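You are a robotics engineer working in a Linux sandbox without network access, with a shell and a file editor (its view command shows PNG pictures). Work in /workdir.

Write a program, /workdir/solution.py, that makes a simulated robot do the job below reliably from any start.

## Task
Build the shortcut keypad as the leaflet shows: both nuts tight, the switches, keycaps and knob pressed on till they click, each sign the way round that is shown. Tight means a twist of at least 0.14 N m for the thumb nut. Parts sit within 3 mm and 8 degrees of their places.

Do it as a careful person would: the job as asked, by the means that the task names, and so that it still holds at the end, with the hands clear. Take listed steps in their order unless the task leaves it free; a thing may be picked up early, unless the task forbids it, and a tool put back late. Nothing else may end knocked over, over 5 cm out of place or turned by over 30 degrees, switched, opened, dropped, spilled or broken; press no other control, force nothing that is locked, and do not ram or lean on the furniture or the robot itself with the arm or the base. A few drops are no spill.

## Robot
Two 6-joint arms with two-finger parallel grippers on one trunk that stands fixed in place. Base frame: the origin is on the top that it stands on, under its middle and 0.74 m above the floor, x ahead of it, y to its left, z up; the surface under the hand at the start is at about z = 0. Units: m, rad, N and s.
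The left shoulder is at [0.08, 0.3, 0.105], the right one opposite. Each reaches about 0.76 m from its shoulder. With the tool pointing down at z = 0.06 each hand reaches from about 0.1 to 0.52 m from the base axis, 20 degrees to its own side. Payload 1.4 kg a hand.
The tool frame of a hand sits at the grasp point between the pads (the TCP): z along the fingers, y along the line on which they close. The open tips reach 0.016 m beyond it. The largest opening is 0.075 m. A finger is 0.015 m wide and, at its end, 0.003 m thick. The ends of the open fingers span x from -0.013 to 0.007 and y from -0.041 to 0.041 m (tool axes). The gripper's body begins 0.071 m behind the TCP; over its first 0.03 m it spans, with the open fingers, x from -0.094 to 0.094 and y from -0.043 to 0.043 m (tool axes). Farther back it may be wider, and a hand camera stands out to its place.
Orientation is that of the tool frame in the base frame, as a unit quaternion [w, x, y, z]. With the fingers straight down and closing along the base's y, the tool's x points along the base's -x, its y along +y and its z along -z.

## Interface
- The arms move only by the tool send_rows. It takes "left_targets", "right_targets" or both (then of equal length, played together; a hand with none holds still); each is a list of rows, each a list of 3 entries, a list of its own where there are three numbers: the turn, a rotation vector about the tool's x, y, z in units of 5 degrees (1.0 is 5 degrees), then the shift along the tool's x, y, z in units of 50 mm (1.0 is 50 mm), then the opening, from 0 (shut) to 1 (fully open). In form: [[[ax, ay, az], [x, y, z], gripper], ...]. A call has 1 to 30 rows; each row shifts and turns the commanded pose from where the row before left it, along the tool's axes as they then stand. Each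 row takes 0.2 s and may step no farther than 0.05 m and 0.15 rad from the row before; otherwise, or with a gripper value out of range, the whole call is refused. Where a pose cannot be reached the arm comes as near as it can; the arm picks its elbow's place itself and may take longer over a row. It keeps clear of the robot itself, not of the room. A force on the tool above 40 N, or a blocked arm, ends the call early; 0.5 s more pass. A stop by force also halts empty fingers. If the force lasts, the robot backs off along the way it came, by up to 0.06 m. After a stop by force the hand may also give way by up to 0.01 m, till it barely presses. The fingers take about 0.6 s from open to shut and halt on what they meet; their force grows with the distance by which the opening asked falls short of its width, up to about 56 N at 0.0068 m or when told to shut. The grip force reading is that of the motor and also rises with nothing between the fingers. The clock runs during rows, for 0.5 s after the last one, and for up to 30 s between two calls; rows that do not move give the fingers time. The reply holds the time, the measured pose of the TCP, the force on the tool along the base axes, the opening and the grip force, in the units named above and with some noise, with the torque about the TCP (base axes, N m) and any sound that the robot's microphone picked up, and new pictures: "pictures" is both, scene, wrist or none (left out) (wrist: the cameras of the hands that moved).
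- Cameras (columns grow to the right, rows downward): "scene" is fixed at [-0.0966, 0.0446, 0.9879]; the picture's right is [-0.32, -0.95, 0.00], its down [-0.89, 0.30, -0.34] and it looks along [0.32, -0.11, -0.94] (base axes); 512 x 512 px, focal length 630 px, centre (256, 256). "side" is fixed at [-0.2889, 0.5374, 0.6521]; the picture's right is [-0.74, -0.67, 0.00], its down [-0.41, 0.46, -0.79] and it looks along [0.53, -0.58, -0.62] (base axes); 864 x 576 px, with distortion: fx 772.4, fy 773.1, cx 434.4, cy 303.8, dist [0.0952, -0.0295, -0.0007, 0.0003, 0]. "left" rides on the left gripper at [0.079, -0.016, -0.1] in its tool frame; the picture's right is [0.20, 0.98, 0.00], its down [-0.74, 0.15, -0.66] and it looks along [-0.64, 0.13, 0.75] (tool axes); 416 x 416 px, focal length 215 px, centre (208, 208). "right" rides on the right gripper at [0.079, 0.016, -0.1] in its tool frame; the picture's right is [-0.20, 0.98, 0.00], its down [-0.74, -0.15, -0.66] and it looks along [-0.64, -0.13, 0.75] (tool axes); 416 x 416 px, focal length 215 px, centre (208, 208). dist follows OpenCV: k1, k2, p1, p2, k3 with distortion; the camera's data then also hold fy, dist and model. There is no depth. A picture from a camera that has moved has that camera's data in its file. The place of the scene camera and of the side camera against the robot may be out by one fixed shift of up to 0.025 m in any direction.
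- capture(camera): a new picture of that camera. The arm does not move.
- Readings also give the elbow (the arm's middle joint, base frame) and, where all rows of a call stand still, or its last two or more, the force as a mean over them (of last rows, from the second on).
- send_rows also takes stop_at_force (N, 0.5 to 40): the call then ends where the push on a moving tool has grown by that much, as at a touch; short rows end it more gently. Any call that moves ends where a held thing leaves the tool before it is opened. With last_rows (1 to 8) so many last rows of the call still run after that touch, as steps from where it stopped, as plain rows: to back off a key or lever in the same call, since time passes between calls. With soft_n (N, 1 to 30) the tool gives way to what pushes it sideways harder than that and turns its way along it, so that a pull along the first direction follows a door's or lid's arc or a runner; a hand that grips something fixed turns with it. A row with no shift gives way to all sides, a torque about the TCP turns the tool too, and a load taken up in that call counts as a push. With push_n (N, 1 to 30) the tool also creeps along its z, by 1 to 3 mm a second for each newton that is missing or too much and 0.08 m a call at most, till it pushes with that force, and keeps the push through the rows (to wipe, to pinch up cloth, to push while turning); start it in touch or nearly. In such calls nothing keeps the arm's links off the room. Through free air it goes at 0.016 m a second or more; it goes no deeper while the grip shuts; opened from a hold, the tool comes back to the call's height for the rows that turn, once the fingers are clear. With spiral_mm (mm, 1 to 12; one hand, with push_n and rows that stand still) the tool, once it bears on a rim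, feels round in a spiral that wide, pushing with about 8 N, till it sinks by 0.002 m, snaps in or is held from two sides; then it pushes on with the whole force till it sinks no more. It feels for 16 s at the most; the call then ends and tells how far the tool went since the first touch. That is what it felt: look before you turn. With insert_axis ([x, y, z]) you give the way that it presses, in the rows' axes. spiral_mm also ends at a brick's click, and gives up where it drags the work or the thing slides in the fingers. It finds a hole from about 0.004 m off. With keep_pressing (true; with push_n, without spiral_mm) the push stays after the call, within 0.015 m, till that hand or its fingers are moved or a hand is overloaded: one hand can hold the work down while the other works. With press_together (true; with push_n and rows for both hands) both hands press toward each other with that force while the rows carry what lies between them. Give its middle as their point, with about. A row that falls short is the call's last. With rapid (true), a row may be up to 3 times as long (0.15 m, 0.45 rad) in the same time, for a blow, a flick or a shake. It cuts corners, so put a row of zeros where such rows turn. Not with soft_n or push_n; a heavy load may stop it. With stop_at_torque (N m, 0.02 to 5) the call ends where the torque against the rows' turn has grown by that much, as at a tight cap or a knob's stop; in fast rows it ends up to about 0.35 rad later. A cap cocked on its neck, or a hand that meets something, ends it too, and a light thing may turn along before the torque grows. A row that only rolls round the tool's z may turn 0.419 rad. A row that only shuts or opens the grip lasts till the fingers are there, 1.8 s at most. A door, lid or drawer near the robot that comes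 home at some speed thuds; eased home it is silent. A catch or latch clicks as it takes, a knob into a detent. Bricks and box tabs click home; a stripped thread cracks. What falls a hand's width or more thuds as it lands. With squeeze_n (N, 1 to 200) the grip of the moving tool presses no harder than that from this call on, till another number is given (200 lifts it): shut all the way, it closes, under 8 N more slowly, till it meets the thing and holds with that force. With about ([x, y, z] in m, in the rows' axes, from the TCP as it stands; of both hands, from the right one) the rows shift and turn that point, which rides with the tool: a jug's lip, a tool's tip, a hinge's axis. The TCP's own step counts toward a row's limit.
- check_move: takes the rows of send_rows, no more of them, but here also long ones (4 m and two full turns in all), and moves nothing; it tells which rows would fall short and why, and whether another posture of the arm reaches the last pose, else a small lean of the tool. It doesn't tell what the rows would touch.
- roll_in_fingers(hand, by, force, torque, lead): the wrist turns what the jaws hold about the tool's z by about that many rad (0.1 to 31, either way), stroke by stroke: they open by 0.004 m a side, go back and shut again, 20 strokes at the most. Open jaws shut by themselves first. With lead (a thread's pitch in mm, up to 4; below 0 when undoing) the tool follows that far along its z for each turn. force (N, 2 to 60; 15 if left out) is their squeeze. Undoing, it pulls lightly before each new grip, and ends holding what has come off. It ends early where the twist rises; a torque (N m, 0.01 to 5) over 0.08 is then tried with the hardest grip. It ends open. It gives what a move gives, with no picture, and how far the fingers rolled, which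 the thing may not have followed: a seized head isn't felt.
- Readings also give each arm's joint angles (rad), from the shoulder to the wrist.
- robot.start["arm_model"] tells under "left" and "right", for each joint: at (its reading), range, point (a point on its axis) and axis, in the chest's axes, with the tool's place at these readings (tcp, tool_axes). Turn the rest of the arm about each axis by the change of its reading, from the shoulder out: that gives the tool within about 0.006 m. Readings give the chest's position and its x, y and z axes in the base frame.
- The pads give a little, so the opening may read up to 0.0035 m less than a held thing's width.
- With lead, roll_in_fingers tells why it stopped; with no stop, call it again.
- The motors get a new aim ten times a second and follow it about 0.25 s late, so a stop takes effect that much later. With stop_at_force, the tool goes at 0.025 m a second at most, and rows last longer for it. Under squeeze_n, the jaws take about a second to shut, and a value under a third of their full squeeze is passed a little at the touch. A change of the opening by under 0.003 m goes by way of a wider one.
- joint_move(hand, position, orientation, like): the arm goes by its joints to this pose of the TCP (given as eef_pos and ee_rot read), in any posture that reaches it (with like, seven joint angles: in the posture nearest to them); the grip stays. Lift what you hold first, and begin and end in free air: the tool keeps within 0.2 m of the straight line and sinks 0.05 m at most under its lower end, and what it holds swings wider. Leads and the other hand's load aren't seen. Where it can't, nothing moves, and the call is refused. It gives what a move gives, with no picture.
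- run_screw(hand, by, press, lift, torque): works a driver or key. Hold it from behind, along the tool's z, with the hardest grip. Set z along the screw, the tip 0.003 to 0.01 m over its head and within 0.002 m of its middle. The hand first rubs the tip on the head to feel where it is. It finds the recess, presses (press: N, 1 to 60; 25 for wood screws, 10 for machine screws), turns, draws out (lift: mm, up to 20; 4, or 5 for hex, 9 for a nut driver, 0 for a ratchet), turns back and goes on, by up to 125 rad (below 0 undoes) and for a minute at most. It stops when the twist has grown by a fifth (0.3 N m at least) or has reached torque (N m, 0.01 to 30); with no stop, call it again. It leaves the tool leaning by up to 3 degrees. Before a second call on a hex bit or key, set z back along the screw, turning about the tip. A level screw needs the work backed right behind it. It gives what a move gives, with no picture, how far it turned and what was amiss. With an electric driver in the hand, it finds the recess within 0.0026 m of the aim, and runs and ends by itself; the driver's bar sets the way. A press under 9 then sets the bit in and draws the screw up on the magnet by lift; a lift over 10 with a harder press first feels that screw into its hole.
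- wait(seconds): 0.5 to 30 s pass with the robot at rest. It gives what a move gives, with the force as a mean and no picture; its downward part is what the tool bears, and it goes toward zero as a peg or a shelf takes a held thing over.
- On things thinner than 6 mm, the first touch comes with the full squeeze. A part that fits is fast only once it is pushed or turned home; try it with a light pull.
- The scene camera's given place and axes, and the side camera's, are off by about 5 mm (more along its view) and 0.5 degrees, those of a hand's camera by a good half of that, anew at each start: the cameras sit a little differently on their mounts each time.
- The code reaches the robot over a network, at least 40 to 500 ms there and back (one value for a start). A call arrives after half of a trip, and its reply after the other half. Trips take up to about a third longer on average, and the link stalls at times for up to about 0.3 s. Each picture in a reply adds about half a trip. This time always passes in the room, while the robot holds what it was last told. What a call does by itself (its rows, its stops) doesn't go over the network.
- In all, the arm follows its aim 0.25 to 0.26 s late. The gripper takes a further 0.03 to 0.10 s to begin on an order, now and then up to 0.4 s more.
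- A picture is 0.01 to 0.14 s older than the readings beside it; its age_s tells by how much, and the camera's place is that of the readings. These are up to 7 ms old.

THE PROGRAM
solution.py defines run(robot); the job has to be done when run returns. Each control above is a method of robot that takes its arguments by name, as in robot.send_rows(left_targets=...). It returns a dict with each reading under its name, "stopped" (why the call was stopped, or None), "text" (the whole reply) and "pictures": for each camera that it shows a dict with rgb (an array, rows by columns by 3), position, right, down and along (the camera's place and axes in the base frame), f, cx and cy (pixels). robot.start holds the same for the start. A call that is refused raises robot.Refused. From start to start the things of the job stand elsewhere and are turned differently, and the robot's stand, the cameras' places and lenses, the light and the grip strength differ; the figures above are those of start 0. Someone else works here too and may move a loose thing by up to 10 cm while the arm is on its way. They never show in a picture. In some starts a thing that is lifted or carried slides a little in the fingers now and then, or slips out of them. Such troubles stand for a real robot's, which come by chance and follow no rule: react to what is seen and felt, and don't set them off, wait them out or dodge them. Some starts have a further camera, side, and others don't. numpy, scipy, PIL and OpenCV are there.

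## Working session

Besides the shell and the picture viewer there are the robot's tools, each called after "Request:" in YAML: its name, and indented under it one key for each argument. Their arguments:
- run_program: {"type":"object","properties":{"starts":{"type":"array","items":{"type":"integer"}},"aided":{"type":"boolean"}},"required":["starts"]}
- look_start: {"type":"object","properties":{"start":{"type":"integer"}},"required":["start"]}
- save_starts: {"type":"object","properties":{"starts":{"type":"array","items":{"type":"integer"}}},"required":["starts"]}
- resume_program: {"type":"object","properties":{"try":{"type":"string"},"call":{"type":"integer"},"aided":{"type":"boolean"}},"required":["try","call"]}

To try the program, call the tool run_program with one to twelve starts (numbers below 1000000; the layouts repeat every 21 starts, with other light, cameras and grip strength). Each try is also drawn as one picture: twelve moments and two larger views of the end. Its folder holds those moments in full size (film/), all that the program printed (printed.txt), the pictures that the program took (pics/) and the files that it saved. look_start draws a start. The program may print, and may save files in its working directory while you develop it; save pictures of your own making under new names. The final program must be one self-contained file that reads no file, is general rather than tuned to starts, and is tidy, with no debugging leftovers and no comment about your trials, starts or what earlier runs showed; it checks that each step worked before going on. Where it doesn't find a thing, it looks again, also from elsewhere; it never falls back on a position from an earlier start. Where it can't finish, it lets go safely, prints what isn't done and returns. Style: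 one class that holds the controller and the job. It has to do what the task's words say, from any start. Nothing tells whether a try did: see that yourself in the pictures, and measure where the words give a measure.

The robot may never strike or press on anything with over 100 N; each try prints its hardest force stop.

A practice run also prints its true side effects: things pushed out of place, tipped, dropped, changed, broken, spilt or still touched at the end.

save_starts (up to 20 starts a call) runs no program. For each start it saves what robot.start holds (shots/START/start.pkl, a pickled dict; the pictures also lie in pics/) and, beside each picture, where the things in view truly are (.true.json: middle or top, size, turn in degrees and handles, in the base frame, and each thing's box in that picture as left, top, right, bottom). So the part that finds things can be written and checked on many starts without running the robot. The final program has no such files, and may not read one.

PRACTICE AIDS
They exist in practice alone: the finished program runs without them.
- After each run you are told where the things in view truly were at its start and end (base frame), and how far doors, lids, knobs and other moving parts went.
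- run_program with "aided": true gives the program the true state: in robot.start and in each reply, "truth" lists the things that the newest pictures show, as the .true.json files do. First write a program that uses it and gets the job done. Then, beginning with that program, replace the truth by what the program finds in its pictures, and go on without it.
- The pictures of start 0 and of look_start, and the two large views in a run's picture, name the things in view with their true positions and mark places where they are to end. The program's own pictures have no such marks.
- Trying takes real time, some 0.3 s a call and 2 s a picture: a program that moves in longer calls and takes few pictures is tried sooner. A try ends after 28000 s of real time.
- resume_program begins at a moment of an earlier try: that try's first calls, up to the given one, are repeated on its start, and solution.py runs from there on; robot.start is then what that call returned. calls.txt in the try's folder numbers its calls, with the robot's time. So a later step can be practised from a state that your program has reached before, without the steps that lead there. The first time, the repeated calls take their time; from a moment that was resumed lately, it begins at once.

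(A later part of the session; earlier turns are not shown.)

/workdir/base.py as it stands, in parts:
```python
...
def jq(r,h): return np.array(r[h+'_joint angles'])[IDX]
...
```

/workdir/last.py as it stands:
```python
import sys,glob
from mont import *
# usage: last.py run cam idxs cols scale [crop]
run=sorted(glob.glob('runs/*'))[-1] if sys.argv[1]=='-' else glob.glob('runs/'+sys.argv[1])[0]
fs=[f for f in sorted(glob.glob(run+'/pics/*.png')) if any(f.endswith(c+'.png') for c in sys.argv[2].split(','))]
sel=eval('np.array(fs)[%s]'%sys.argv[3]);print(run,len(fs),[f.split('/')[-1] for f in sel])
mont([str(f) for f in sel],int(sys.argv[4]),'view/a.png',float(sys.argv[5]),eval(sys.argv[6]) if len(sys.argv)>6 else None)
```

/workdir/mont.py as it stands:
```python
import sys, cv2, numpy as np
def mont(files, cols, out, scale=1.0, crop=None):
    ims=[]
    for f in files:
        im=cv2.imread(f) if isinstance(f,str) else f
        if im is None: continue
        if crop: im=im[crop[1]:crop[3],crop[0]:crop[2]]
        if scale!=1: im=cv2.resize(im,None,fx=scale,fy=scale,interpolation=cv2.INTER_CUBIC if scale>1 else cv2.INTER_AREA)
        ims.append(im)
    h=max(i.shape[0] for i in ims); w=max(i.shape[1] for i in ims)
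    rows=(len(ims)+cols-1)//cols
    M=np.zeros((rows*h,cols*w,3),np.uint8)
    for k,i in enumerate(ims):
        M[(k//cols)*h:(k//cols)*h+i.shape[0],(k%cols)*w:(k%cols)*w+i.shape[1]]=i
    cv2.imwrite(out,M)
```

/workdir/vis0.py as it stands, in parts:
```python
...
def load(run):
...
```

Request:
run_program:
  starts: [42,43,44,45,46,47,48,49,50,51,52]
  aided: true

```text
start 42: the program ran to its end; ended at 109 s after 70 calls; force stops 0; side effects: none; picture: runs/035_start42/film.png
truly, at the start (base frame, m): keypad base middle [0.202, -0.019, 0.019], turned -92.0 degrees; circuit board middle [0.297, -0.05, 0.019], turned -90.0 degrees; switch plate middle [0.371, -0.051, 0.012], turned -85.0 degrees; thumb nut middle [0.233, 0.14, 0.007], turned -83.0 degrees; thumb nut middle [0.014, 0.071, 0.007], turned 162.0 degrees; red key switch middle [0.007, 0.189, 0.008], turned -52.0 degrees; blue key switch middle [0.358, 0.239, 0.008], turned 14.0 degrees; yellow key switch middle [0.068, 0.091, 0.008], turned -13.0 degrees; green key switch middle [0.037, 0.137, 0.008], turned -5.0 degrees; brown key switch middle [0.084, 0.023, 0.008], turned -74.0 degrees; teal keycap middle [0.093, -0.043, 0.006], turned 22.0 degrees; orange keycap middle [0.052, -0.096, 0.006], turned -179.0 degrees; purple keycap middle [0.203, -0.235, 0.006], turned 2.0 degrees; pink keycap middle [0.155, -0.318, 0.006], turned 169.0 degrees; cream keycap middle [0.202, -0.295, 0.006], turned 50.0 degrees; knurled knob middle [0.401, -0.263, 0.009], turned 60.0 degrees
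truly, at the end (base frame, m): keypad base middle [0.202, -0.019, 0.019], turned -92.0 degrees; circuit board middle [0.297, -0.05, 0.019], turned -90.0 degrees; switch plate middle [0.371, -0.051, 0.012], turned -85.0 degrees; thumb nut middle [0.233, 0.14, 0.007], turned -83.0 degrees; thumb nut middle [0.014, 0.071, 0.007], turned 162.0 degrees; red key switch middle [0.007, 0.189, 0.008], turned -52.0 degrees; blue key switch middle [0.358, 0.239, 0.008], turned 14.0 degrees; yellow key switch middle [0.068, 0.091, 0.008], turned -13.0 degrees; green key switch middle [0.037, 0.137, 0.008], turned -5.0 degrees; brown key switch middle [0.084, 0.023, 0.008], turned -74.0 degrees; teal keycap middle [0.093, -0.043, 0.006], turned 22.0 degrees; orange keycap middle [0.052, -0.096, 0.006], turned -179.0 degrees; purple keycap middle [0.203, -0.235, 0.006], turned 2.0 degrees; pink keycap middle [0.155, -0.318, 0.006], turned 169.0 degrees; cream keycap middle [0.202, -0.295, 0.006], turned 50.0 degrees; knurled knob middle [0.401, -0.263, 0.009], turned 60.0 degrees
[('left', 0, 0), ('left', 40, 0), ('left', 80, 0), ('left', 45, 0), ('left', 0, 0), ('left', -45, 0), ('left', -58, 0), ('left', -75, -30), ('right', 0, 0), ('right', 40, 0), ('right', 80, 0), ('right', 45, 0), ('right', 0, 0), ('right', -45, 0), ('right', -58, 0), ('right', -75, -30)]

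start 43: the program ran to its end; ended at 96 s after 70 calls; force stops 0; side effects: none; picture: runs/035_start43/film.png
truly, at the start (base frame, m): keypad base middle [0.118, -0.071, 0.019], turned 93.0 degrees; circuit board middle [0.346, -0.059, 0.019], turned -87.0 degrees; switch plate middle [0.435, -0.059, 0.012], turned -91.0 degrees; thumb nut middle [0.439, 0.083, 0.007], turned -23.0 degrees; thumb nut middle [0.153, 0.262, 0.007], turned 134.0 degrees; red key switch middle [0.228, 0.185, 0.008], turned -138.0 degrees; blue key switch middle [0.187, -0.191, 0.008], turned -149.0 degrees; yellow key switch middle [0.242, -0.004, 0.008], turned 76.0 degrees; green key switch middle [0.333, 0.195, 0.008], turned -159.0 degrees; brown key switch middle [0.384, 0.224, 0.008], turned 126.0 degrees; teal keycap middle [0.031, -0.102, 0.006], turned 130.0 degrees; orange keycap middle [0.441, -0.281, 0.006], turned 76.0 degrees; purple keycap middle [0.195, -0.046, 0.006], turned 128.0 degrees; pink keycap middle [0.242, -0.353, 0.006], turned 48.0 degrees; cream keycap middle [0.286, -0.296, 0.006], turned -52.0 degrees; knurled knob middle [0.227, -0.131, 0.009], turned 48.0 degrees
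truly, at the end (base frame, m): keypad base middle [0.118, -0.071, 0.019], turned 93.0 degrees; circuit board middle [0.346, -0.059, 0.019], turned -87.0 degrees; switch plate middle [0.435, -0.059, 0.012], turned -91.0 degrees; thumb nut middle [0.439, 0.083, 0.007], turned -23.0 degrees; thumb nut middle [0.153, 0.262, 0.007], turned 134.0 degrees; red key switch middle [0.228, 0.185, 0.008], turned -138.0 degrees; blue key switch middle [0.187, -0.191, 0.008], turned -149.0 degrees; yellow key switch middle [0.242, -0.004, 0.008], turned 76.0 degrees; green key switch middle [0.333, 0.195, 0.008], turned -159.0 degrees; brown key switch middle [0.384, 0.224, 0.008], turned 126.0 degrees; teal keycap middle [0.031, -0.102, 0.006], turned 130.0 degrees; orange keycap middle [0.441, -0.281, 0.006], turned 76.0 degrees; purple keycap middle [0.195, -0.046, 0.006], turned 128.0 degrees; pink keycap middle [0.242, -0.353, 0.006], turned 48.0 degrees; cream keycap middle [0.286, -0.296, 0.006], turned -52.0 degrees; knurled knob middle [0.227, -0.131, 0.009], turned 48.0 degrees
[('left', 0, 0), ('left', 40, 0), ('left', 80, 0), ('left', 45, 0), ('left', 0, 0), ('left', -45, 0), ('left', -58, 0), ('left', -75, -30), ('right', 0, 0), ('right', 40, 0), ('right', 80, 0), ('right', 45, 0), ('right', 0, 0), ('right', -45, 0), ('right', -58, 0), ('right', -75, -30)]

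start 44: the program ran to its end; ended at 88 s after 70 calls; force stops 0; side effects: none; picture: runs/035_start44/film.png
truly, at the start (base frame, m): keypad base middle [0.234, -0.091, 0.019], turned -98.0 degrees; circuit board middle [0.354, -0.097, 0.019], turned -87.0 degrees; switch plate middle [0.45, -0.099, 0.012], turned -83.0 degrees; thumb nut middle [0.293, 0.19, 0.007], turned 117.0 degrees; thumb nut middle [0.172, 0.1, 0.007], turned -40.0 degrees; red key switch middle [0.343, 0.067, 0.008], turned 141.0 degrees; blue key switch middle [0.152, -0.017, 0.008], turned 84.0 degrees; yellow key switch middle [0.224, 0.099, 0.008], turned 83.0 degrees; green key switch middle [0.44, 0.115, 0.008], turned 96.0 degrees; brown key switch middle [0.329, 0.243, 0.008], turned 48.0 degrees; teal keycap middle [0.147, -0.178, 0.006], turned 31.0 degrees; orange keycap middle [0.207, -0.33, 0.006], turned 109.0 degrees; purple keycap middle [0.094, -0.134, 0.006], turned 49.0 degrees; pink keycap middle [0.428, -0.251, 0.006], turned 31.0 degrees; cream keycap middle [0.338, -0.415, 0.006], turned -48.0 degrees; knurled knob middle [0.3, -0.303, 0.009], turned -97.0 degrees
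truly, at the end (base frame, m): keypad base middle [0.234, -0.091, 0.019], turned -98.0 degrees; circuit board middle [0.354, -0.097, 0.019], turned -87.0 degrees; switch plate middle [0.45, -0.099, 0.012], turned -83.0 degrees; thumb nut middle [0.293, 0.19, 0.007], turned 117.0 degrees; thumb nut middle [0.172, 0.1, 0.007], turned -40.0 degrees; red key switch middle [0.343, 0.067, 0.008], turned 141.0 degrees; blue key switch middle [0.152, -0.017, 0.008], turned 84.0 degrees; yellow key switch middle [0.224, 0.099, 0.008], turned 83.0 degrees; green key switch middle [0.44, 0.115, 0.008], turned 96.0 degrees; brown key switch middle [0.329, 0.243, 0.008], turned 48.0 degrees; teal keycap middle [0.147, -0.178, 0.006], turned 31.0 degrees; orange keycap middle [0.207, -0.33, 0.006], turned 109.0 degrees; purple keycap middle [0.094, -0.134, 0.006], turned 49.0 degrees; pink keycap middle [0.428, -0.251, 0.006], turned 31.0 degrees; cream keycap middle [0.338, -0.415, 0.006], turned -48.0 degrees; knurled knob middle [0.3, -0.303, 0.009], turned -97.0 degrees
[('left', 0, 0), ('left', 40, 0), ('left', 80, 0), ('left', 45, 0), ('left', 0, 0), ('left', -45, 0), ('left', -58, 0), ('left', -75, -30), ('right', 0, 0), ('right', 40, 0), ('right', 80, 0), ('right', 45, 0), ('right', 0, 0), ('right', -45, 0), ('right', -58, 0), ('right', -75, -30)]

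start 45: the program ran to its end; ended at 82 s after 70 calls; force stops 0; side effects: none; picture: runs/035_start45/film.png
truly, at the start (base frame, m): keypad base middle [0.215, -0.013, 0.019], turned -87.0 degrees; circuit board middle [0.343, 0.266, 0.009], turned 151.0 degrees; switch plate middle [0.399, -0.056, 0.012], turned -88.0 degrees; thumb nut middle [0.297, 0.13, 0.007], turned -127.0 degrees; thumb nut middle [0.247, 0.15, 0.007], turned -113.0 degrees; red key switch middle [0.347, 0.103, 0.008], turned 162.0 degrees; blue key switch middle [0.14, -0.02, 0.008], turned 60.0 degrees; yellow key switch middle [-0.004, 0.209, 0.008], turned -40.0 degrees; green key switch middle [0.285, 0.035, 0.008], turned -79.0 degrees; brown key switch middle [0.158, 0.153, 0.008], turned 165.0 degrees; teal keycap middle [0.36, -0.271, 0.006], turned -172.0 degrees; orange keycap middle [0.285, 0.07, 0.006], turned 109.0 degrees; purple keycap middle [0.121, -0.098, 0.006], turned 162.0 degrees; pink keycap middle [0.04, -0.077, 0.006], turned 85.0 degrees; cream keycap middle [0.248, -0.26, 0.006], turned -138.0 degrees; knurled knob middle [0.15, -0.26, 0.009], turned 16.0 degrees
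truly, at the end (base frame, m): keypad base middle [0.215, -0.013, 0.019], turned -87.0 degrees; circuit board middle [0.343, 0.266, 0.009], turned 151.0 degrees; switch plate middle [0.399, -0.056, 0.012], turned -88.0 degrees; thumb nut middle [0.297, 0.13, 0.007], turned -127.0 degrees; thumb nut middle [0.247, 0.15, 0.007], turned -113.0 degrees; red key switch middle [0.347, 0.103, 0.008], turned 162.0 degrees; blue key switch middle [0.14, -0.02, 0.008], turned 60.0 degrees; yellow key switch middle [-0.004, 0.209, 0.008], turned -40.0 degrees; green key switch middle [0.285, 0.035, 0.008], turned -79.0 degrees; brown key switch middle [0.158, 0.153, 0.008], turned 165.0 degrees; teal keycap middle [0.36, -0.271, 0.006], turned -172.0 degrees; orange keycap middle [0.285, 0.07, 0.006], turned 109.0 degrees; purple keycap middle [0.121, -0.098, 0.006], turned 162.0 degrees; pink keycap middle [0.04, -0.077, 0.006], turned 85.0 degrees; cream keycap middle [0.248, -0.26, 0.006], turned -138.0 degrees; knurled knob middle [0.15, -0.26, 0.009], turned 16.0 degrees
[('left', 0, 0), ('left', 40, 0), ('left', 80, 0), ('left', 45, 0), ('left', 0, 0), ('left', -45, 0), ('left', -58, 0), ('left', -75, -30), ('right', 0, 0), ('right', 40, 0), ('right', 80, 0), ('right', 45, 0), ('right', 0, 0), ('right', -45, 0), ('right', -58, 0), ('right', -75, -30)]

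start 46: the program ran to its end; ended at 105 s after 70 calls; force stops 0; side effects: none; picture: runs/035_start46/film.png
truly, at the start (base frame, m): keypad base middle [0.197, -0.121, 0.019], turned -1.0 degrees; circuit board middle [0.377, 0.032, 0.015], turned -106.0 degrees; switch plate middle [0.419, -0.099, 0.012], turned -89.0 degrees; thumb nut middle [0.237, 0.086, 0.007], turned 18.0 degrees; thumb nut middle [0.295, 0.24, 0.007], turned 139.0 degrees; red key switch middle [0.125, -0.007, 0.008], turned 159.0 degrees; blue key switch middle [0.282, -0.271, 0.008], turned -159.0 degrees; yellow key switch middle [0.288, -0.045, 0.008], turned -152.0 degrees; green key switch middle [0.107, 0.137, 0.008], turned 30.0 degrees; brown key switch middle [0.298, 0.002, 0.008], turned 175.0 degrees; teal keycap middle [0.123, -0.385, 0.006], turned 31.0 degrees; orange keycap middle [0.171, -0.305, 0.006], turned -69.0 degrees; purple keycap middle [0.247, -0.031, 0.006], turned -33.0 degrees; pink keycap middle [0.144, -0.261, 0.006], turned -88.0 degrees; cream keycap middle [0.178, -0.216, 0.006], turned 90.0 degrees; knurled knob middle [0.225, -0.36, 0.009], turned -159.0 degrees
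truly, at the end (base frame, m): keypad base middle [0.197, -0.121, 0.019], turned -1.0 degrees; circuit board middle [0.377, 0.032, 0.015], turned -106.0 degrees; switch plate middle [0.419, -0.099, 0.012], turned -89.0 degrees; thumb nut middle [0.237, 0.086, 0.007], turned 18.0 degrees; thumb nut middle [0.295, 0.24, 0.007], turned 139.0 degrees; red key switch middle [0.125, -0.007, 0.008], turned 159.0 degrees; blue key switch middle [0.282, -0.271, 0.008], turned -159.0 degrees; yellow key switch middle [0.288, -0.045, 0.008], turned -152.0 degrees; green key switch middle [0.107, 0.137, 0.008], turned 30.0 degrees; brown key switch middle [0.298, 0.002, 0.008], turned 175.0 degrees; teal keycap middle [0.123, -0.385, 0.006], turned 31.0 degrees; orange keycap middle [0.171, -0.305, 0.006], turned -69.0 degrees; purple keycap middle [0.247, -0.031, 0.006], turned -33.0 degrees; pink keycap middle [0.144, -0.261, 0.006], turned -88.0 degrees; cream keycap middle [0.178, -0.216, 0.006], turned 90.0 degrees; knurled knob middle [0.225, -0.36, 0.009], turned -159.0 degrees
[('left', 0, 0), ('left', 40, 0), ('left', 80, 0), ('left', 45, 0), ('left', 0, 0), ('left', -45, 0), ('left', -58, 0), ('left', -75, -30), ('right', 0, 0), ('right', 40, 0), ('right', 80, 0), ('right', 45, 0), ('right', 0, 0), ('right', -45, 0), ('right', -58, 0), ('right', -75, -30)]

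start 47: the program ran to its end; ended at 86 s after 70 calls; force stops 0; side effects: none; picture: runs/035_start47/film.png
truly, at the start (base frame, m): keypad base middle [0.226, 0.323, 0.019], turned -85.0 degrees; circuit board middle [0.166, 0.101, 0.009], turned -148.0 degrees; switch plate middle [0.44, 0.339, 0.012], turned -89.0 degrees; thumb nut middle [0.312, 0.394, 0.007], turned -63.0 degrees; thumb nut middle [0.329, 0.445, 0.007], turned 32.0 degrees; red key switch middle [0.363, 0.407, 0.008], turned 175.0 degrees; blue key switch middle [0.269, 0.542, 0.008], turned 44.0 degrees; yellow key switch middle [0.028, 0.488, 0.008], turned 165.0 degrees; green key switch middle [0.416, 0.571, 0.008], turned -122.0 degrees; brown key switch middle [0.143, 0.243, 0.008], turned 34.0 degrees; teal keycap middle [0.381, 0.151, 0.006], turned -118.0 degrees; orange keycap middle [0.413, 0.023, 0.006], turned 80.0 degrees; purple keycap middle [0.302, 0.027, 0.006], turned -105.0 degrees; pink keycap middle [0.11, 0.376, 0.006], turned 3.0 degrees; cream keycap middle [0.435, 0.146, 0.006], turned -101.0 degrees; knurled knob middle [0.336, 0.145, 0.009], turned -81.0 degrees
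truly, at the end (base frame, m): keypad base middle [0.226, 0.323, 0.019], turned -85.0 degrees; circuit board middle [0.166, 0.101, 0.009], turned -148.0 degrees; switch plate middle [0.44, 0.339, 0.012], turned -89.0 degrees; thumb nut middle [0.312, 0.394, 0.007], turned -63.0 degrees; thumb nut middle [0.329, 0.445, 0.007], turned 32.0 degrees; red key switch middle [0.363, 0.407, 0.008], turned 175.0 degrees; blue key switch middle [0.269, 0.542, 0.008], turned 44.0 degrees; yellow key switch middle [0.028, 0.488, 0.008], turned 165.0 degrees; green key switch middle [0.416, 0.571, 0.008], turned -122.0 degrees; brown key switch middle [0.143, 0.243, 0.008], turned 34.0 degrees; teal keycap middle [0.381, 0.151, 0.006], turned -118.0 degrees; orange keycap middle [0.413, 0.023, 0.006], turned 80.0 degrees; purple keycap middle [0.302, 0.027, 0.006], turned -105.0 degrees; pink keycap middle [0.11, 0.376, 0.006], turned 3.0 degrees; cream keycap middle [0.435, 0.146, 0.006], turned -101.0 degrees; knurled knob middle [0.336, 0.145, 0.009], turned -81.0 degrees
[('left', 0, 0), ('left', 40, 0), ('left', 80, 0), ('left', 45, 0), ('left', 0, 0), ('left', -45, 0), ('left', -58, 0), ('left', -75, -30), ('right', 0, 0), ('right', 40, 0), ('right', 80, 0), ('right', 45, 0), ('right', 0, 0), ('right', -45, 0), ('right', -58, 0), ('right', -75, -30)]

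start 48: the program ran to its end; ended at 91 s after 70 calls; force stops 0; side effects: none; picture: runs/035_start48/film.png
truly, at the start (base frame, m): keypad base middle [0.263, -0.046, 0.019], turned -93.0 degrees; circuit board middle [0.347, 0.0, 0.019], turned -90.0 degrees; switch plate middle [0.42, 0.008, 0.012], turned -87.0 degrees; thumb nut middle [0.12, 0.158, 0.007], turned 100.0 degrees; thumb nut middle [0.134, 0.327, 0.007], turned 157.0 degrees; red key switch middle [0.296, 0.275, 0.008], turned -45.0 degrees; blue key switch middle [0.35, 0.2, 0.008], turned -9.0 degrees; yellow key switch middle [0.171, 0.258, 0.008], turned -158.0 degrees; green key switch middle [0.338, 0.135, 0.008], turned 4.0 degrees; brown key switch middle [0.147, 0.081, 0.008], turned 124.0 degrees; teal keycap middle [0.099, -0.16, 0.006], turned -95.0 degrees; orange keycap middle [0.155, -0.298, 0.006], turned -67.0 degrees; purple keycap middle [0.289, 0.137, 0.006], turned -104.0 degrees; pink keycap middle [0.059, -0.102, 0.006], turned -94.0 degrees; cream keycap middle [0.139, -0.062, 0.006], turned -23.0 degrees; knurled knob middle [0.242, -0.22, 0.009], turned -172.0 degrees
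truly, at the end (base frame, m): keypad base middle [0.263, -0.046, 0.019], turned -93.0 degrees; circuit board middle [0.347, 0.0, 0.019], turned -90.0 degrees; switch plate middle [0.42, 0.008, 0.012], turned -87.0 degrees; thumb nut middle [0.12, 0.158, 0.007], turned 100.0 degrees; thumb nut middle [0.134, 0.327, 0.007], turned 157.0 degrees; red key switch middle [0.296, 0.275, 0.008], turned -45.0 degrees; blue key switch middle [0.35, 0.2, 0.008], turned -9.0 degrees; yellow key switch middle [0.171, 0.258, 0.008], turned -158.0 degrees; green key switch middle [0.338, 0.135, 0.008], turned 4.0 degrees; brown key switch middle [0.147, 0.081, 0.008], turned 124.0 degrees; teal keycap middle [0.099, -0.16, 0.006], turned -95.0 degrees; orange keycap middle [0.155, -0.298, 0.006], turned -67.0 degrees; purple keycap middle [0.289, 0.137, 0.006], turned -104.0 degrees; pink keycap middle [0.059, -0.102, 0.006], turned -94.0 degrees; cream keycap middle [0.139, -0.062, 0.006], turned -23.0 degrees; knurled knob middle [0.242, -0.22, 0.009], turned -172.0 degrees
[('left', 0, 0), ('left', 40, 0), ('left', 80, 0), ('left', 45, 0), ('left', 0, 0), ('left', -45, 0), ('left', -58, 0), ('left', -75, -30), ('right', 0, 0), ('right', 40, 0), ('right', 80, 0), ('right', 45, 0), ('right', 0, 0), ('right', -45, 0), ('right', -58, 0), ('right', -75, -30)]

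start 49: the program ran to its end; ended at 87 s after 70 calls; force stops 0; side effects: none; picture: runs/035_start49/film.png
truly, at the start (base frame, m): keypad base middle [0.248, 0.164, 0.019], turned -88.0 degrees; circuit board middle [0.362, 0.27, 0.018], turned 74.0 degrees; switch plate middle [0.424, 0.194, 0.012], turned -97.0 degrees; thumb nut middle [0.11, 0.218, 0.007], turned -30.0 degrees; thumb nut middle [0.165, 0.267, 0.007], turned -56.0 degrees; red key switch middle [0.158, 0.127, 0.008], turned 171.0 degrees; blue key switch middle [0.222, 0.328, 0.008], turned -24.0 degrees; yellow key switch middle [0.398, 0.485, 0.008], turned 75.0 degrees; green key switch middle [0.451, 0.34, 0.008], turned -58.0 degrees; brown key switch middle [0.183, 0.445, 0.008], turned -142.0 degrees; teal keycap middle [0.317, 0.036, 0.006], turned 131.0 degrees; orange keycap middle [0.249, 0.0, 0.006], turned 75.0 degrees; purple keycap middle [0.401, -0.021, 0.006], turned -180.0 degrees; pink keycap middle [0.221, -0.098, 0.006], turned 108.0 degrees; cream keycap middle [0.046, 0.159, 0.006], turned -148.0 degrees; knurled knob middle [0.119, -0.013, 0.009], turned 148.0 degrees
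truly, at the end (base frame, m): keypad base middle [0.248, 0.164, 0.019], turned -88.0 degrees; circuit board middle [0.362, 0.27, 0.018], turned 74.0 degrees; switch plate middle [0.424, 0.194, 0.012], turned -97.0 degrees; thumb nut middle [0.11, 0.218, 0.007], turned -30.0 degrees; thumb nut middle [0.165, 0.267, 0.007], turned -56.0 degrees; red key switch middle [0.158, 0.127, 0.008], turned 171.0 degrees; blue key switch middle [0.222, 0.328, 0.008], turned -24.0 degrees; yellow key switch middle [0.398, 0.485, 0.008], turned 75.0 degrees; green key switch middle [0.451, 0.34, 0.008], turned -58.0 degrees; brown key switch middle [0.183, 0.445, 0.008], turned -142.0 degrees; teal keycap middle [0.317, 0.036, 0.006], turned 131.0 degrees; orange keycap middle [0.249, 0.0, 0.006], turned 75.0 degrees; purple keycap middle [0.401, -0.021, 0.006], turned -180.0 degrees; pink keycap middle [0.221, -0.098, 0.006], turned 108.0 degrees; knurled knob middle [0.119, -0.013, 0.009], turned 148.0 degrees; amplifier chassis middle [0.31, -0.52, 0.054], turned -90.0 degrees
[('left', 0, 0), ('left', 40, 0), ('left', 80, 0), ('left', 45, 0), ('left', 0, 0), ('left', -45, 0), ('left', -58, 0), ('left', -75, -30), ('right', 0, 0), ('right', 40, 0), ('right', 80, 0), ('right', 45, 0), ('right', 0, 0), ('right', -45, 0), ('right', -58, 0), ('right', -75, -30)]

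start 50: the program ran to its end; ended at 110 s after 70 calls; force stops 0; side effects: none; picture: runs/035_start50/film.png
truly, at the start (base frame, m): keypad base middle [0.245, -0.097, 0.019], turned -88.0 degrees; circuit board middle [0.347, -0.05, 0.019], turned -90.0 degrees; switch plate middle [0.444, -0.081, 0.012], turned -91.0 degrees; thumb nut middle [0.156, -0.057, 0.007], turned -140.0 degrees; thumb nut middle [0.171, 0.258, 0.007], turned -149.0 degrees; red key switch middle [0.336, 0.105, 0.008], turned 78.0 degrees; blue key switch middle [0.416, 0.086, 0.008], turned 12.0 degrees; yellow key switch middle [0.044, 0.104, 0.008], turned 140.0 degrees; green key switch middle [0.457, 0.051, 0.008], turned 83.0 degrees; brown key switch middle [0.306, 0.195, 0.008], turned 145.0 degrees; teal keycap middle [0.415, -0.248, 0.006], turned -149.0 degrees; orange keycap middle [0.226, -0.363, 0.006], turned 136.0 degrees; purple keycap middle [0.317, -0.233, 0.006], turned 66.0 degrees; pink keycap middle [0.149, -0.106, 0.006], turned -177.0 degrees; cream keycap middle [0.37, -0.318, 0.006], turned 175.0 degrees; knurled knob middle [0.249, -0.278, 0.009], turned 130.0 degrees
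truly, at the end (base frame, m): keypad base middle [0.245, -0.097, 0.019], turned -88.0 degrees; circuit board middle [0.347, -0.05, 0.019], turned -90.0 degrees; switch plate middle [0.444, -0.081, 0.012], turned -91.0 degrees; thumb nut middle [0.156, -0.057, 0.007], turned -140.0 degrees; thumb nut middle [0.171, 0.258, 0.007], turned -149.0 degrees; red key switch middle [0.336, 0.105, 0.008], turned 78.0 degrees; blue key switch middle [0.416, 0.086, 0.008], turned 12.0 degrees; yellow key switch middle [0.044, 0.104, 0.008], turned 140.0 degrees; green key switch middle [0.457, 0.051, 0.008], turned 83.0 degrees; brown key switch middle [0.306, 0.195, 0.008], turned 145.0 degrees; teal keycap middle [0.415, -0.248, 0.006], turned -149.0 degrees; orange keycap middle [0.226, -0.363, 0.006], turned 136.0 degrees; purple keycap middle [0.317, -0.233, 0.006], turned 66.0 degrees; pink keycap middle [0.149, -0.106, 0.006], turned -177.0 degrees; cream keycap middle [0.37, -0.318, 0.006], turned 175.0 degrees; knurled knob middle [0.249, -0.278, 0.009], turned 130.0 degrees
[('left', 0, 0), ('left', 40, 0), ('left', 80, 0), ('left', 45, 0), ('left', 0, 0), ('left', -45, 0), ('left', -58, 0), ('left', -75, -30), ('right', 0, 0), ('right', 40, 0), ('right', 80, 0), ('right', 45, 0), ('right', 0, 0), ('right', -45, 0), ('right', -58, 0), ('right', -75, -30)]

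start 51: the program ran to its end; ended at 92 s after 70 calls; force stops 0; side effects: none; picture: runs/035_start51/film.png
truly, at the start (base frame, m): keypad base middle [0.239, -0.114, 0.019], turned -91.0 degrees; circuit board middle [0.366, 0.194, 0.009], turned 88.0 degrees; switch plate middle [0.436, -0.097, 0.012], turned -99.0 degrees; thumb nut middle [0.271, 0.144, 0.007], turned 61.0 degrees; thumb nut middle [0.21, 0.037, 0.007], turned 147.0 degrees; red key switch middle [0.13, 0.013, 0.008], turned -80.0 degrees; blue key switch middle [0.282, 0.034, 0.008], turned 146.0 degrees; yellow key switch middle [0.132, -0.058, 0.008], turned -81.0 degrees; green key switch middle [0.196, 0.185, 0.008], turned 50.0 degrees; brown key switch middle [0.152, 0.129, 0.008], turned 8.0 degrees; teal keycap middle [0.388, -0.314, 0.006], turned -107.0 degrees; orange keycap middle [0.15, -0.184, 0.006], turned -102.0 degrees; purple keycap middle [0.172, -0.233, 0.006], turned -76.0 degrees; pink keycap middle [0.166, -0.32, 0.006], turned 54.0 degrees; cream keycap middle [0.295, -0.338, 0.006], turned 145.0 degrees; knurled knob middle [0.338, -0.175, 0.009], turned -53.0 degrees
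truly, at the end (base frame, m): keypad base middle [0.239, -0.114, 0.019], turned -91.0 degrees; circuit board middle [0.366, 0.194, 0.009], turned 88.0 degrees; switch plate middle [0.436, -0.097, 0.012], turned -99.0 degrees; thumb nut middle [0.271, 0.144, 0.007], turned 61.0 degrees; thumb nut middle [0.21, 0.037, 0.007], turned 147.0 degrees; red key switch middle [0.13, 0.013, 0.008], turned -80.0 degrees; blue key switch middle [0.282, 0.034, 0.008], turned 146.0 degrees; yellow key switch middle [0.132, -0.058, 0.008], turned -81.0 degrees; green key switch middle [0.196, 0.185, 0.008], turned 50.0 degrees; brown key switch middle [0.152, 0.129, 0.008], turned 8.0 degrees; teal keycap middle [0.388, -0.314, 0.006], turned -107.0 degrees; orange keycap middle [0.15, -0.184, 0.006], turned -102.0 degrees; purple keycap middle [0.172, -0.233, 0.006], turned -76.0 degrees; pink keycap middle [0.166, -0.32, 0.006], turned 54.0 degrees; cream keycap middle [0.295, -0.338, 0.006], turned 145.0 degrees; knurled knob middle [0.338, -0.175, 0.009], turned -53.0 degrees
[('left', 0, 0), ('left', 40, 0), ('left', 80, 0), ('left', 45, 0), ('left', 0, 0), ('left', -45, 0), ('left', -58, 0), ('left', -75, -30), ('right', 0, 0), ('right', 40, 0), ('right', 80, 0), ('right', 45, 0), ('right', 0, 0), ('right', -45, 0), ('right', -58, 0), ('right', -75, -30)]

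start 52: the program ran to its end; ended at 110 s after 70 calls; force stops 0; side effects: none; picture: runs/035_start52/film.png
truly, at the start (base frame, m): keypad base middle [0.246, 0.096, 0.019], turned -91.0 degrees; circuit board middle [0.38, 0.178, 0.017], turned 73.0 degrees; switch plate middle [0.429, 0.093, 0.012], turned -93.0 degrees; thumb nut middle [0.239, 0.367, 0.007], turned -111.0 degrees; thumb nut middle [0.116, 0.243, 0.007], turned 99.0 degrees; red key switch middle [0.231, 0.43, 0.008], turned -119.0 degrees; blue key switch middle [0.3, 0.349, 0.008], turned 20.0 degrees; yellow key switch middle [0.219, 0.242, 0.008], turned 117.0 degrees; green key switch middle [0.151, 0.341, 0.008], turned 16.0 degrees; brown key switch middle [0.27, 0.307, 0.008], turned -2.0 degrees; teal keycap middle [0.195, -0.076, 0.006], turned 63.0 degrees; orange keycap middle [0.23, -0.237, 0.006], turned -108.0 degrees; purple keycap middle [0.078, -0.132, 0.006], turned -36.0 degrees; pink keycap middle [0.321, -0.15, 0.006], turned 155.0 degrees; cream keycap middle [0.277, -0.095, 0.006], turned 152.0 degrees; knurled knob middle [0.351, -0.073, 0.009], turned 125.0 degrees
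truly, at the end (base frame, m): keypad base middle [0.246, 0.096, 0.019], turned -91.0 degrees; circuit board middle [0.38, 0.178, 0.017], turned 73.0 degrees; switch plate middle [0.429, 0.093, 0.012], turned -93.0 degrees; thumb nut middle [0.239, 0.367, 0.007], turned -111.0 degrees; thumb nut middle [0.116, 0.243, 0.007], turned 99.0 degrees; red key switch middle [0.231, 0.43, 0.008], turned -119.0 degrees; blue key switch middle [0.3, 0.349, 0.008], turned 20.0 degrees; yellow key switch middle [0.219, 0.242, 0.008], turned 117.0 degrees; green key switch middle [0.151, 0.341, 0.008], turned 16.0 degrees; brown key switch middle [0.27, 0.307, 0.008], turned -2.0 degrees; teal keycap middle [0.195, -0.076, 0.006], turned 63.0 degrees; orange keycap middle [0.23, -0.237, 0.006], turned -108.0 degrees; purple keycap middle [0.078, -0.132, 0.006], turned -36.0 degrees; pink keycap middle [0.321, -0.15, 0.006], turned 155.0 degrees; cream keycap middle [0.277, -0.095, 0.006], turned 152.0 degrees; knurled knob middle [0.351, -0.073, 0.009], turned 125.0 degrees
[('left', 0, 0), ('left', 40, 0), ('left', 80, 0), ('left', 45, 0), ('left', 0, 0), ('left', -45, 0), ('left', -58, 0), ('left', -75, -30), ('right', 0, 0), ('right', 40, 0), ('right', 80, 0), ('right', 45, 0), ('right', 0, 0), ('right', -45, 0), ('right', -58, 0), ('right', -75, -30)]
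```

```bash
cd /workdir; python3 - <<'EOF'
import pickle,numpy as np
from base import *
np.set_printoptions(suppress=True,linewidth=200,precision=2)
L=pickle.load(open('runs/035_start42/log.pkl','rb'))
for i,l in enumerate(L[:38]):
    if i%2 and i>2:
        r=l[2];print(i,r['left_eef_pos'],jq(r,'left'),[k+': '+str(r[k])[:130] for k in r if 'reach' in k])
EOF
python3 last.py 035_start47 left,right 1: 6 .6
```

```text
3 [0.3489, 0.297, 0.1308] [0.01 0.38 1.39 1.52 1.56 0.01] ['left hand out of reach, approached as far as the arm can: row 2 (row 2: joint 4 at its end (1 is at the shoulder); short by 0.011 m and 0.035 rad)']
5 [0.3033, 0.3975, 0.1384] [-0.38  0.28  1.5   1.53  1.57  0.  ] ['left hand out of reach, approached as far as the arm can: row 4 (row 4: joint 4 at its end (1 is at the shoulder); short by 0.021 m and 0.07 rad)']
7 [0.2899, 0.414, 0.137] [-0.46  0.27  1.52  1.53  1.57  0.  ] ['left hand out of reach, approached as far as the arm can: row 1 (row 1: joint 4 at its end (1 is at the shoulder); short by 0.011 m and 0.052 rad)']
9 [0.287, 0.4143, 0.1356] [-0.47  0.27  1.53  1.53  1.57  0.01] ['left hand out of reach, approached as far as the arm can: row 1 (row 1: joint 4 at its end (1 is at the shoulder); short by 0.019 m and 0.122 rad)']
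11 [0.2853, 0.4127, 0.1344] [-0.47  0.27  1.54  1.53  1.57  0.01] ['left hand out of reach, approached as far as the arm can: row 1 (row 1: joint 4 at its end (1 is at the shoulder); short by 0.02 m and 0.105 rad)']
13 [0.288, 0.4037, 0.1331] [-0.43  0.27  1.54  1.53  1.57  0.01] ['left hand out of reach, approached as far as the arm can: row 1 (row 1: joint 4 at its end (1 is at the shoulder); short by 0.02 m and 0.087 rad)']
15 [0.2959, 0.1639, 0.1469] [0.53 0.24 1.48 1.49 1.58 0.01] []
17 [0.266, 0.132, 0.1493] [0.69 0.24 1.48 1.52 1.58 0.01] ['left hand out of reach, approached as far as the arm can: row 2 (row 2: joint 4 at its end (1 is at the shoulder); short by 0.022 m and 0.087 rad)']
19 [0.1616, 0.1299, 0.1297] [ 1.41  0.11  1.86  1.54  1.86 -0.63] []
21 [0.1615, 0.13, 0.1296] [ 1.41  0.11  1.86  1.54  1.86 -0.63] ['left hand out of reach, approached as far as the arm can: row 1 (row 1: joint 4 at its end (1 is at the shoulder); short by 0.02 m and 0.087 rad)']
23 [0.2792, 0.0875, 0.125] [ 0.9   0.16  1.65  1.3   1.57 -1.12] []
25 [0.3494, 0.1932, 0.1202] [ 0.48  0.19  1.63  1.3   1.57 -1.1 ] []
27 [0.2927, 0.0646, 0.1245] [0.68 0.31 1.46 1.36 1.56 0.93] []
29 [0.3539, 0.1949, 0.1208] [0.22 0.21 1.6  1.32 1.57 1.09] []
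31 [0.2392, 0.086, 0.1221] [0.56 0.31 1.62 1.48 1.24 0.87] []
33 [0.3585, 0.3534, 0.1184] [-0.18  0.29  1.52  1.33  1.57 -0.  ] []
35 [0.2366, 0.4797, 0.1497] [-0.79  0.09  1.63  1.42  1.57 -0.01] []
37 [0.2365, 0.4798, 0.1495] [-0.79  0.09  1.63  1.42  1.57 -0.01] ['right hand out of reach, approached as far as the arm can: row 4 (row 4: joint 4 at its end (1 is at the shoulder); short by 0.009 m and 0.035 rad)']
runs/035_start47 36 ['000_right.png', '004_left.png', '007_left.png', '009_left.png', '011_left.png', '014_left.png', '016_left.png', '019_left.png', '021_left.png', '024_left.png', '026_left.png', '028_left.png', '031_left.png', '033_left.png', '036_left.png', '038_left.png', '041_left.png', '043_left.png', '045_right.png', '048_right.png', '050_right.png', '052_right.png', '055_right.png', '057_right.png', '060_right.png', '062_right.png', '065_right.png', '067_right.png', '069_right.png', '072_right.png', '074_right.png', '077_right.png', '079_right.png', '082_right.png', '084_right.png']
```

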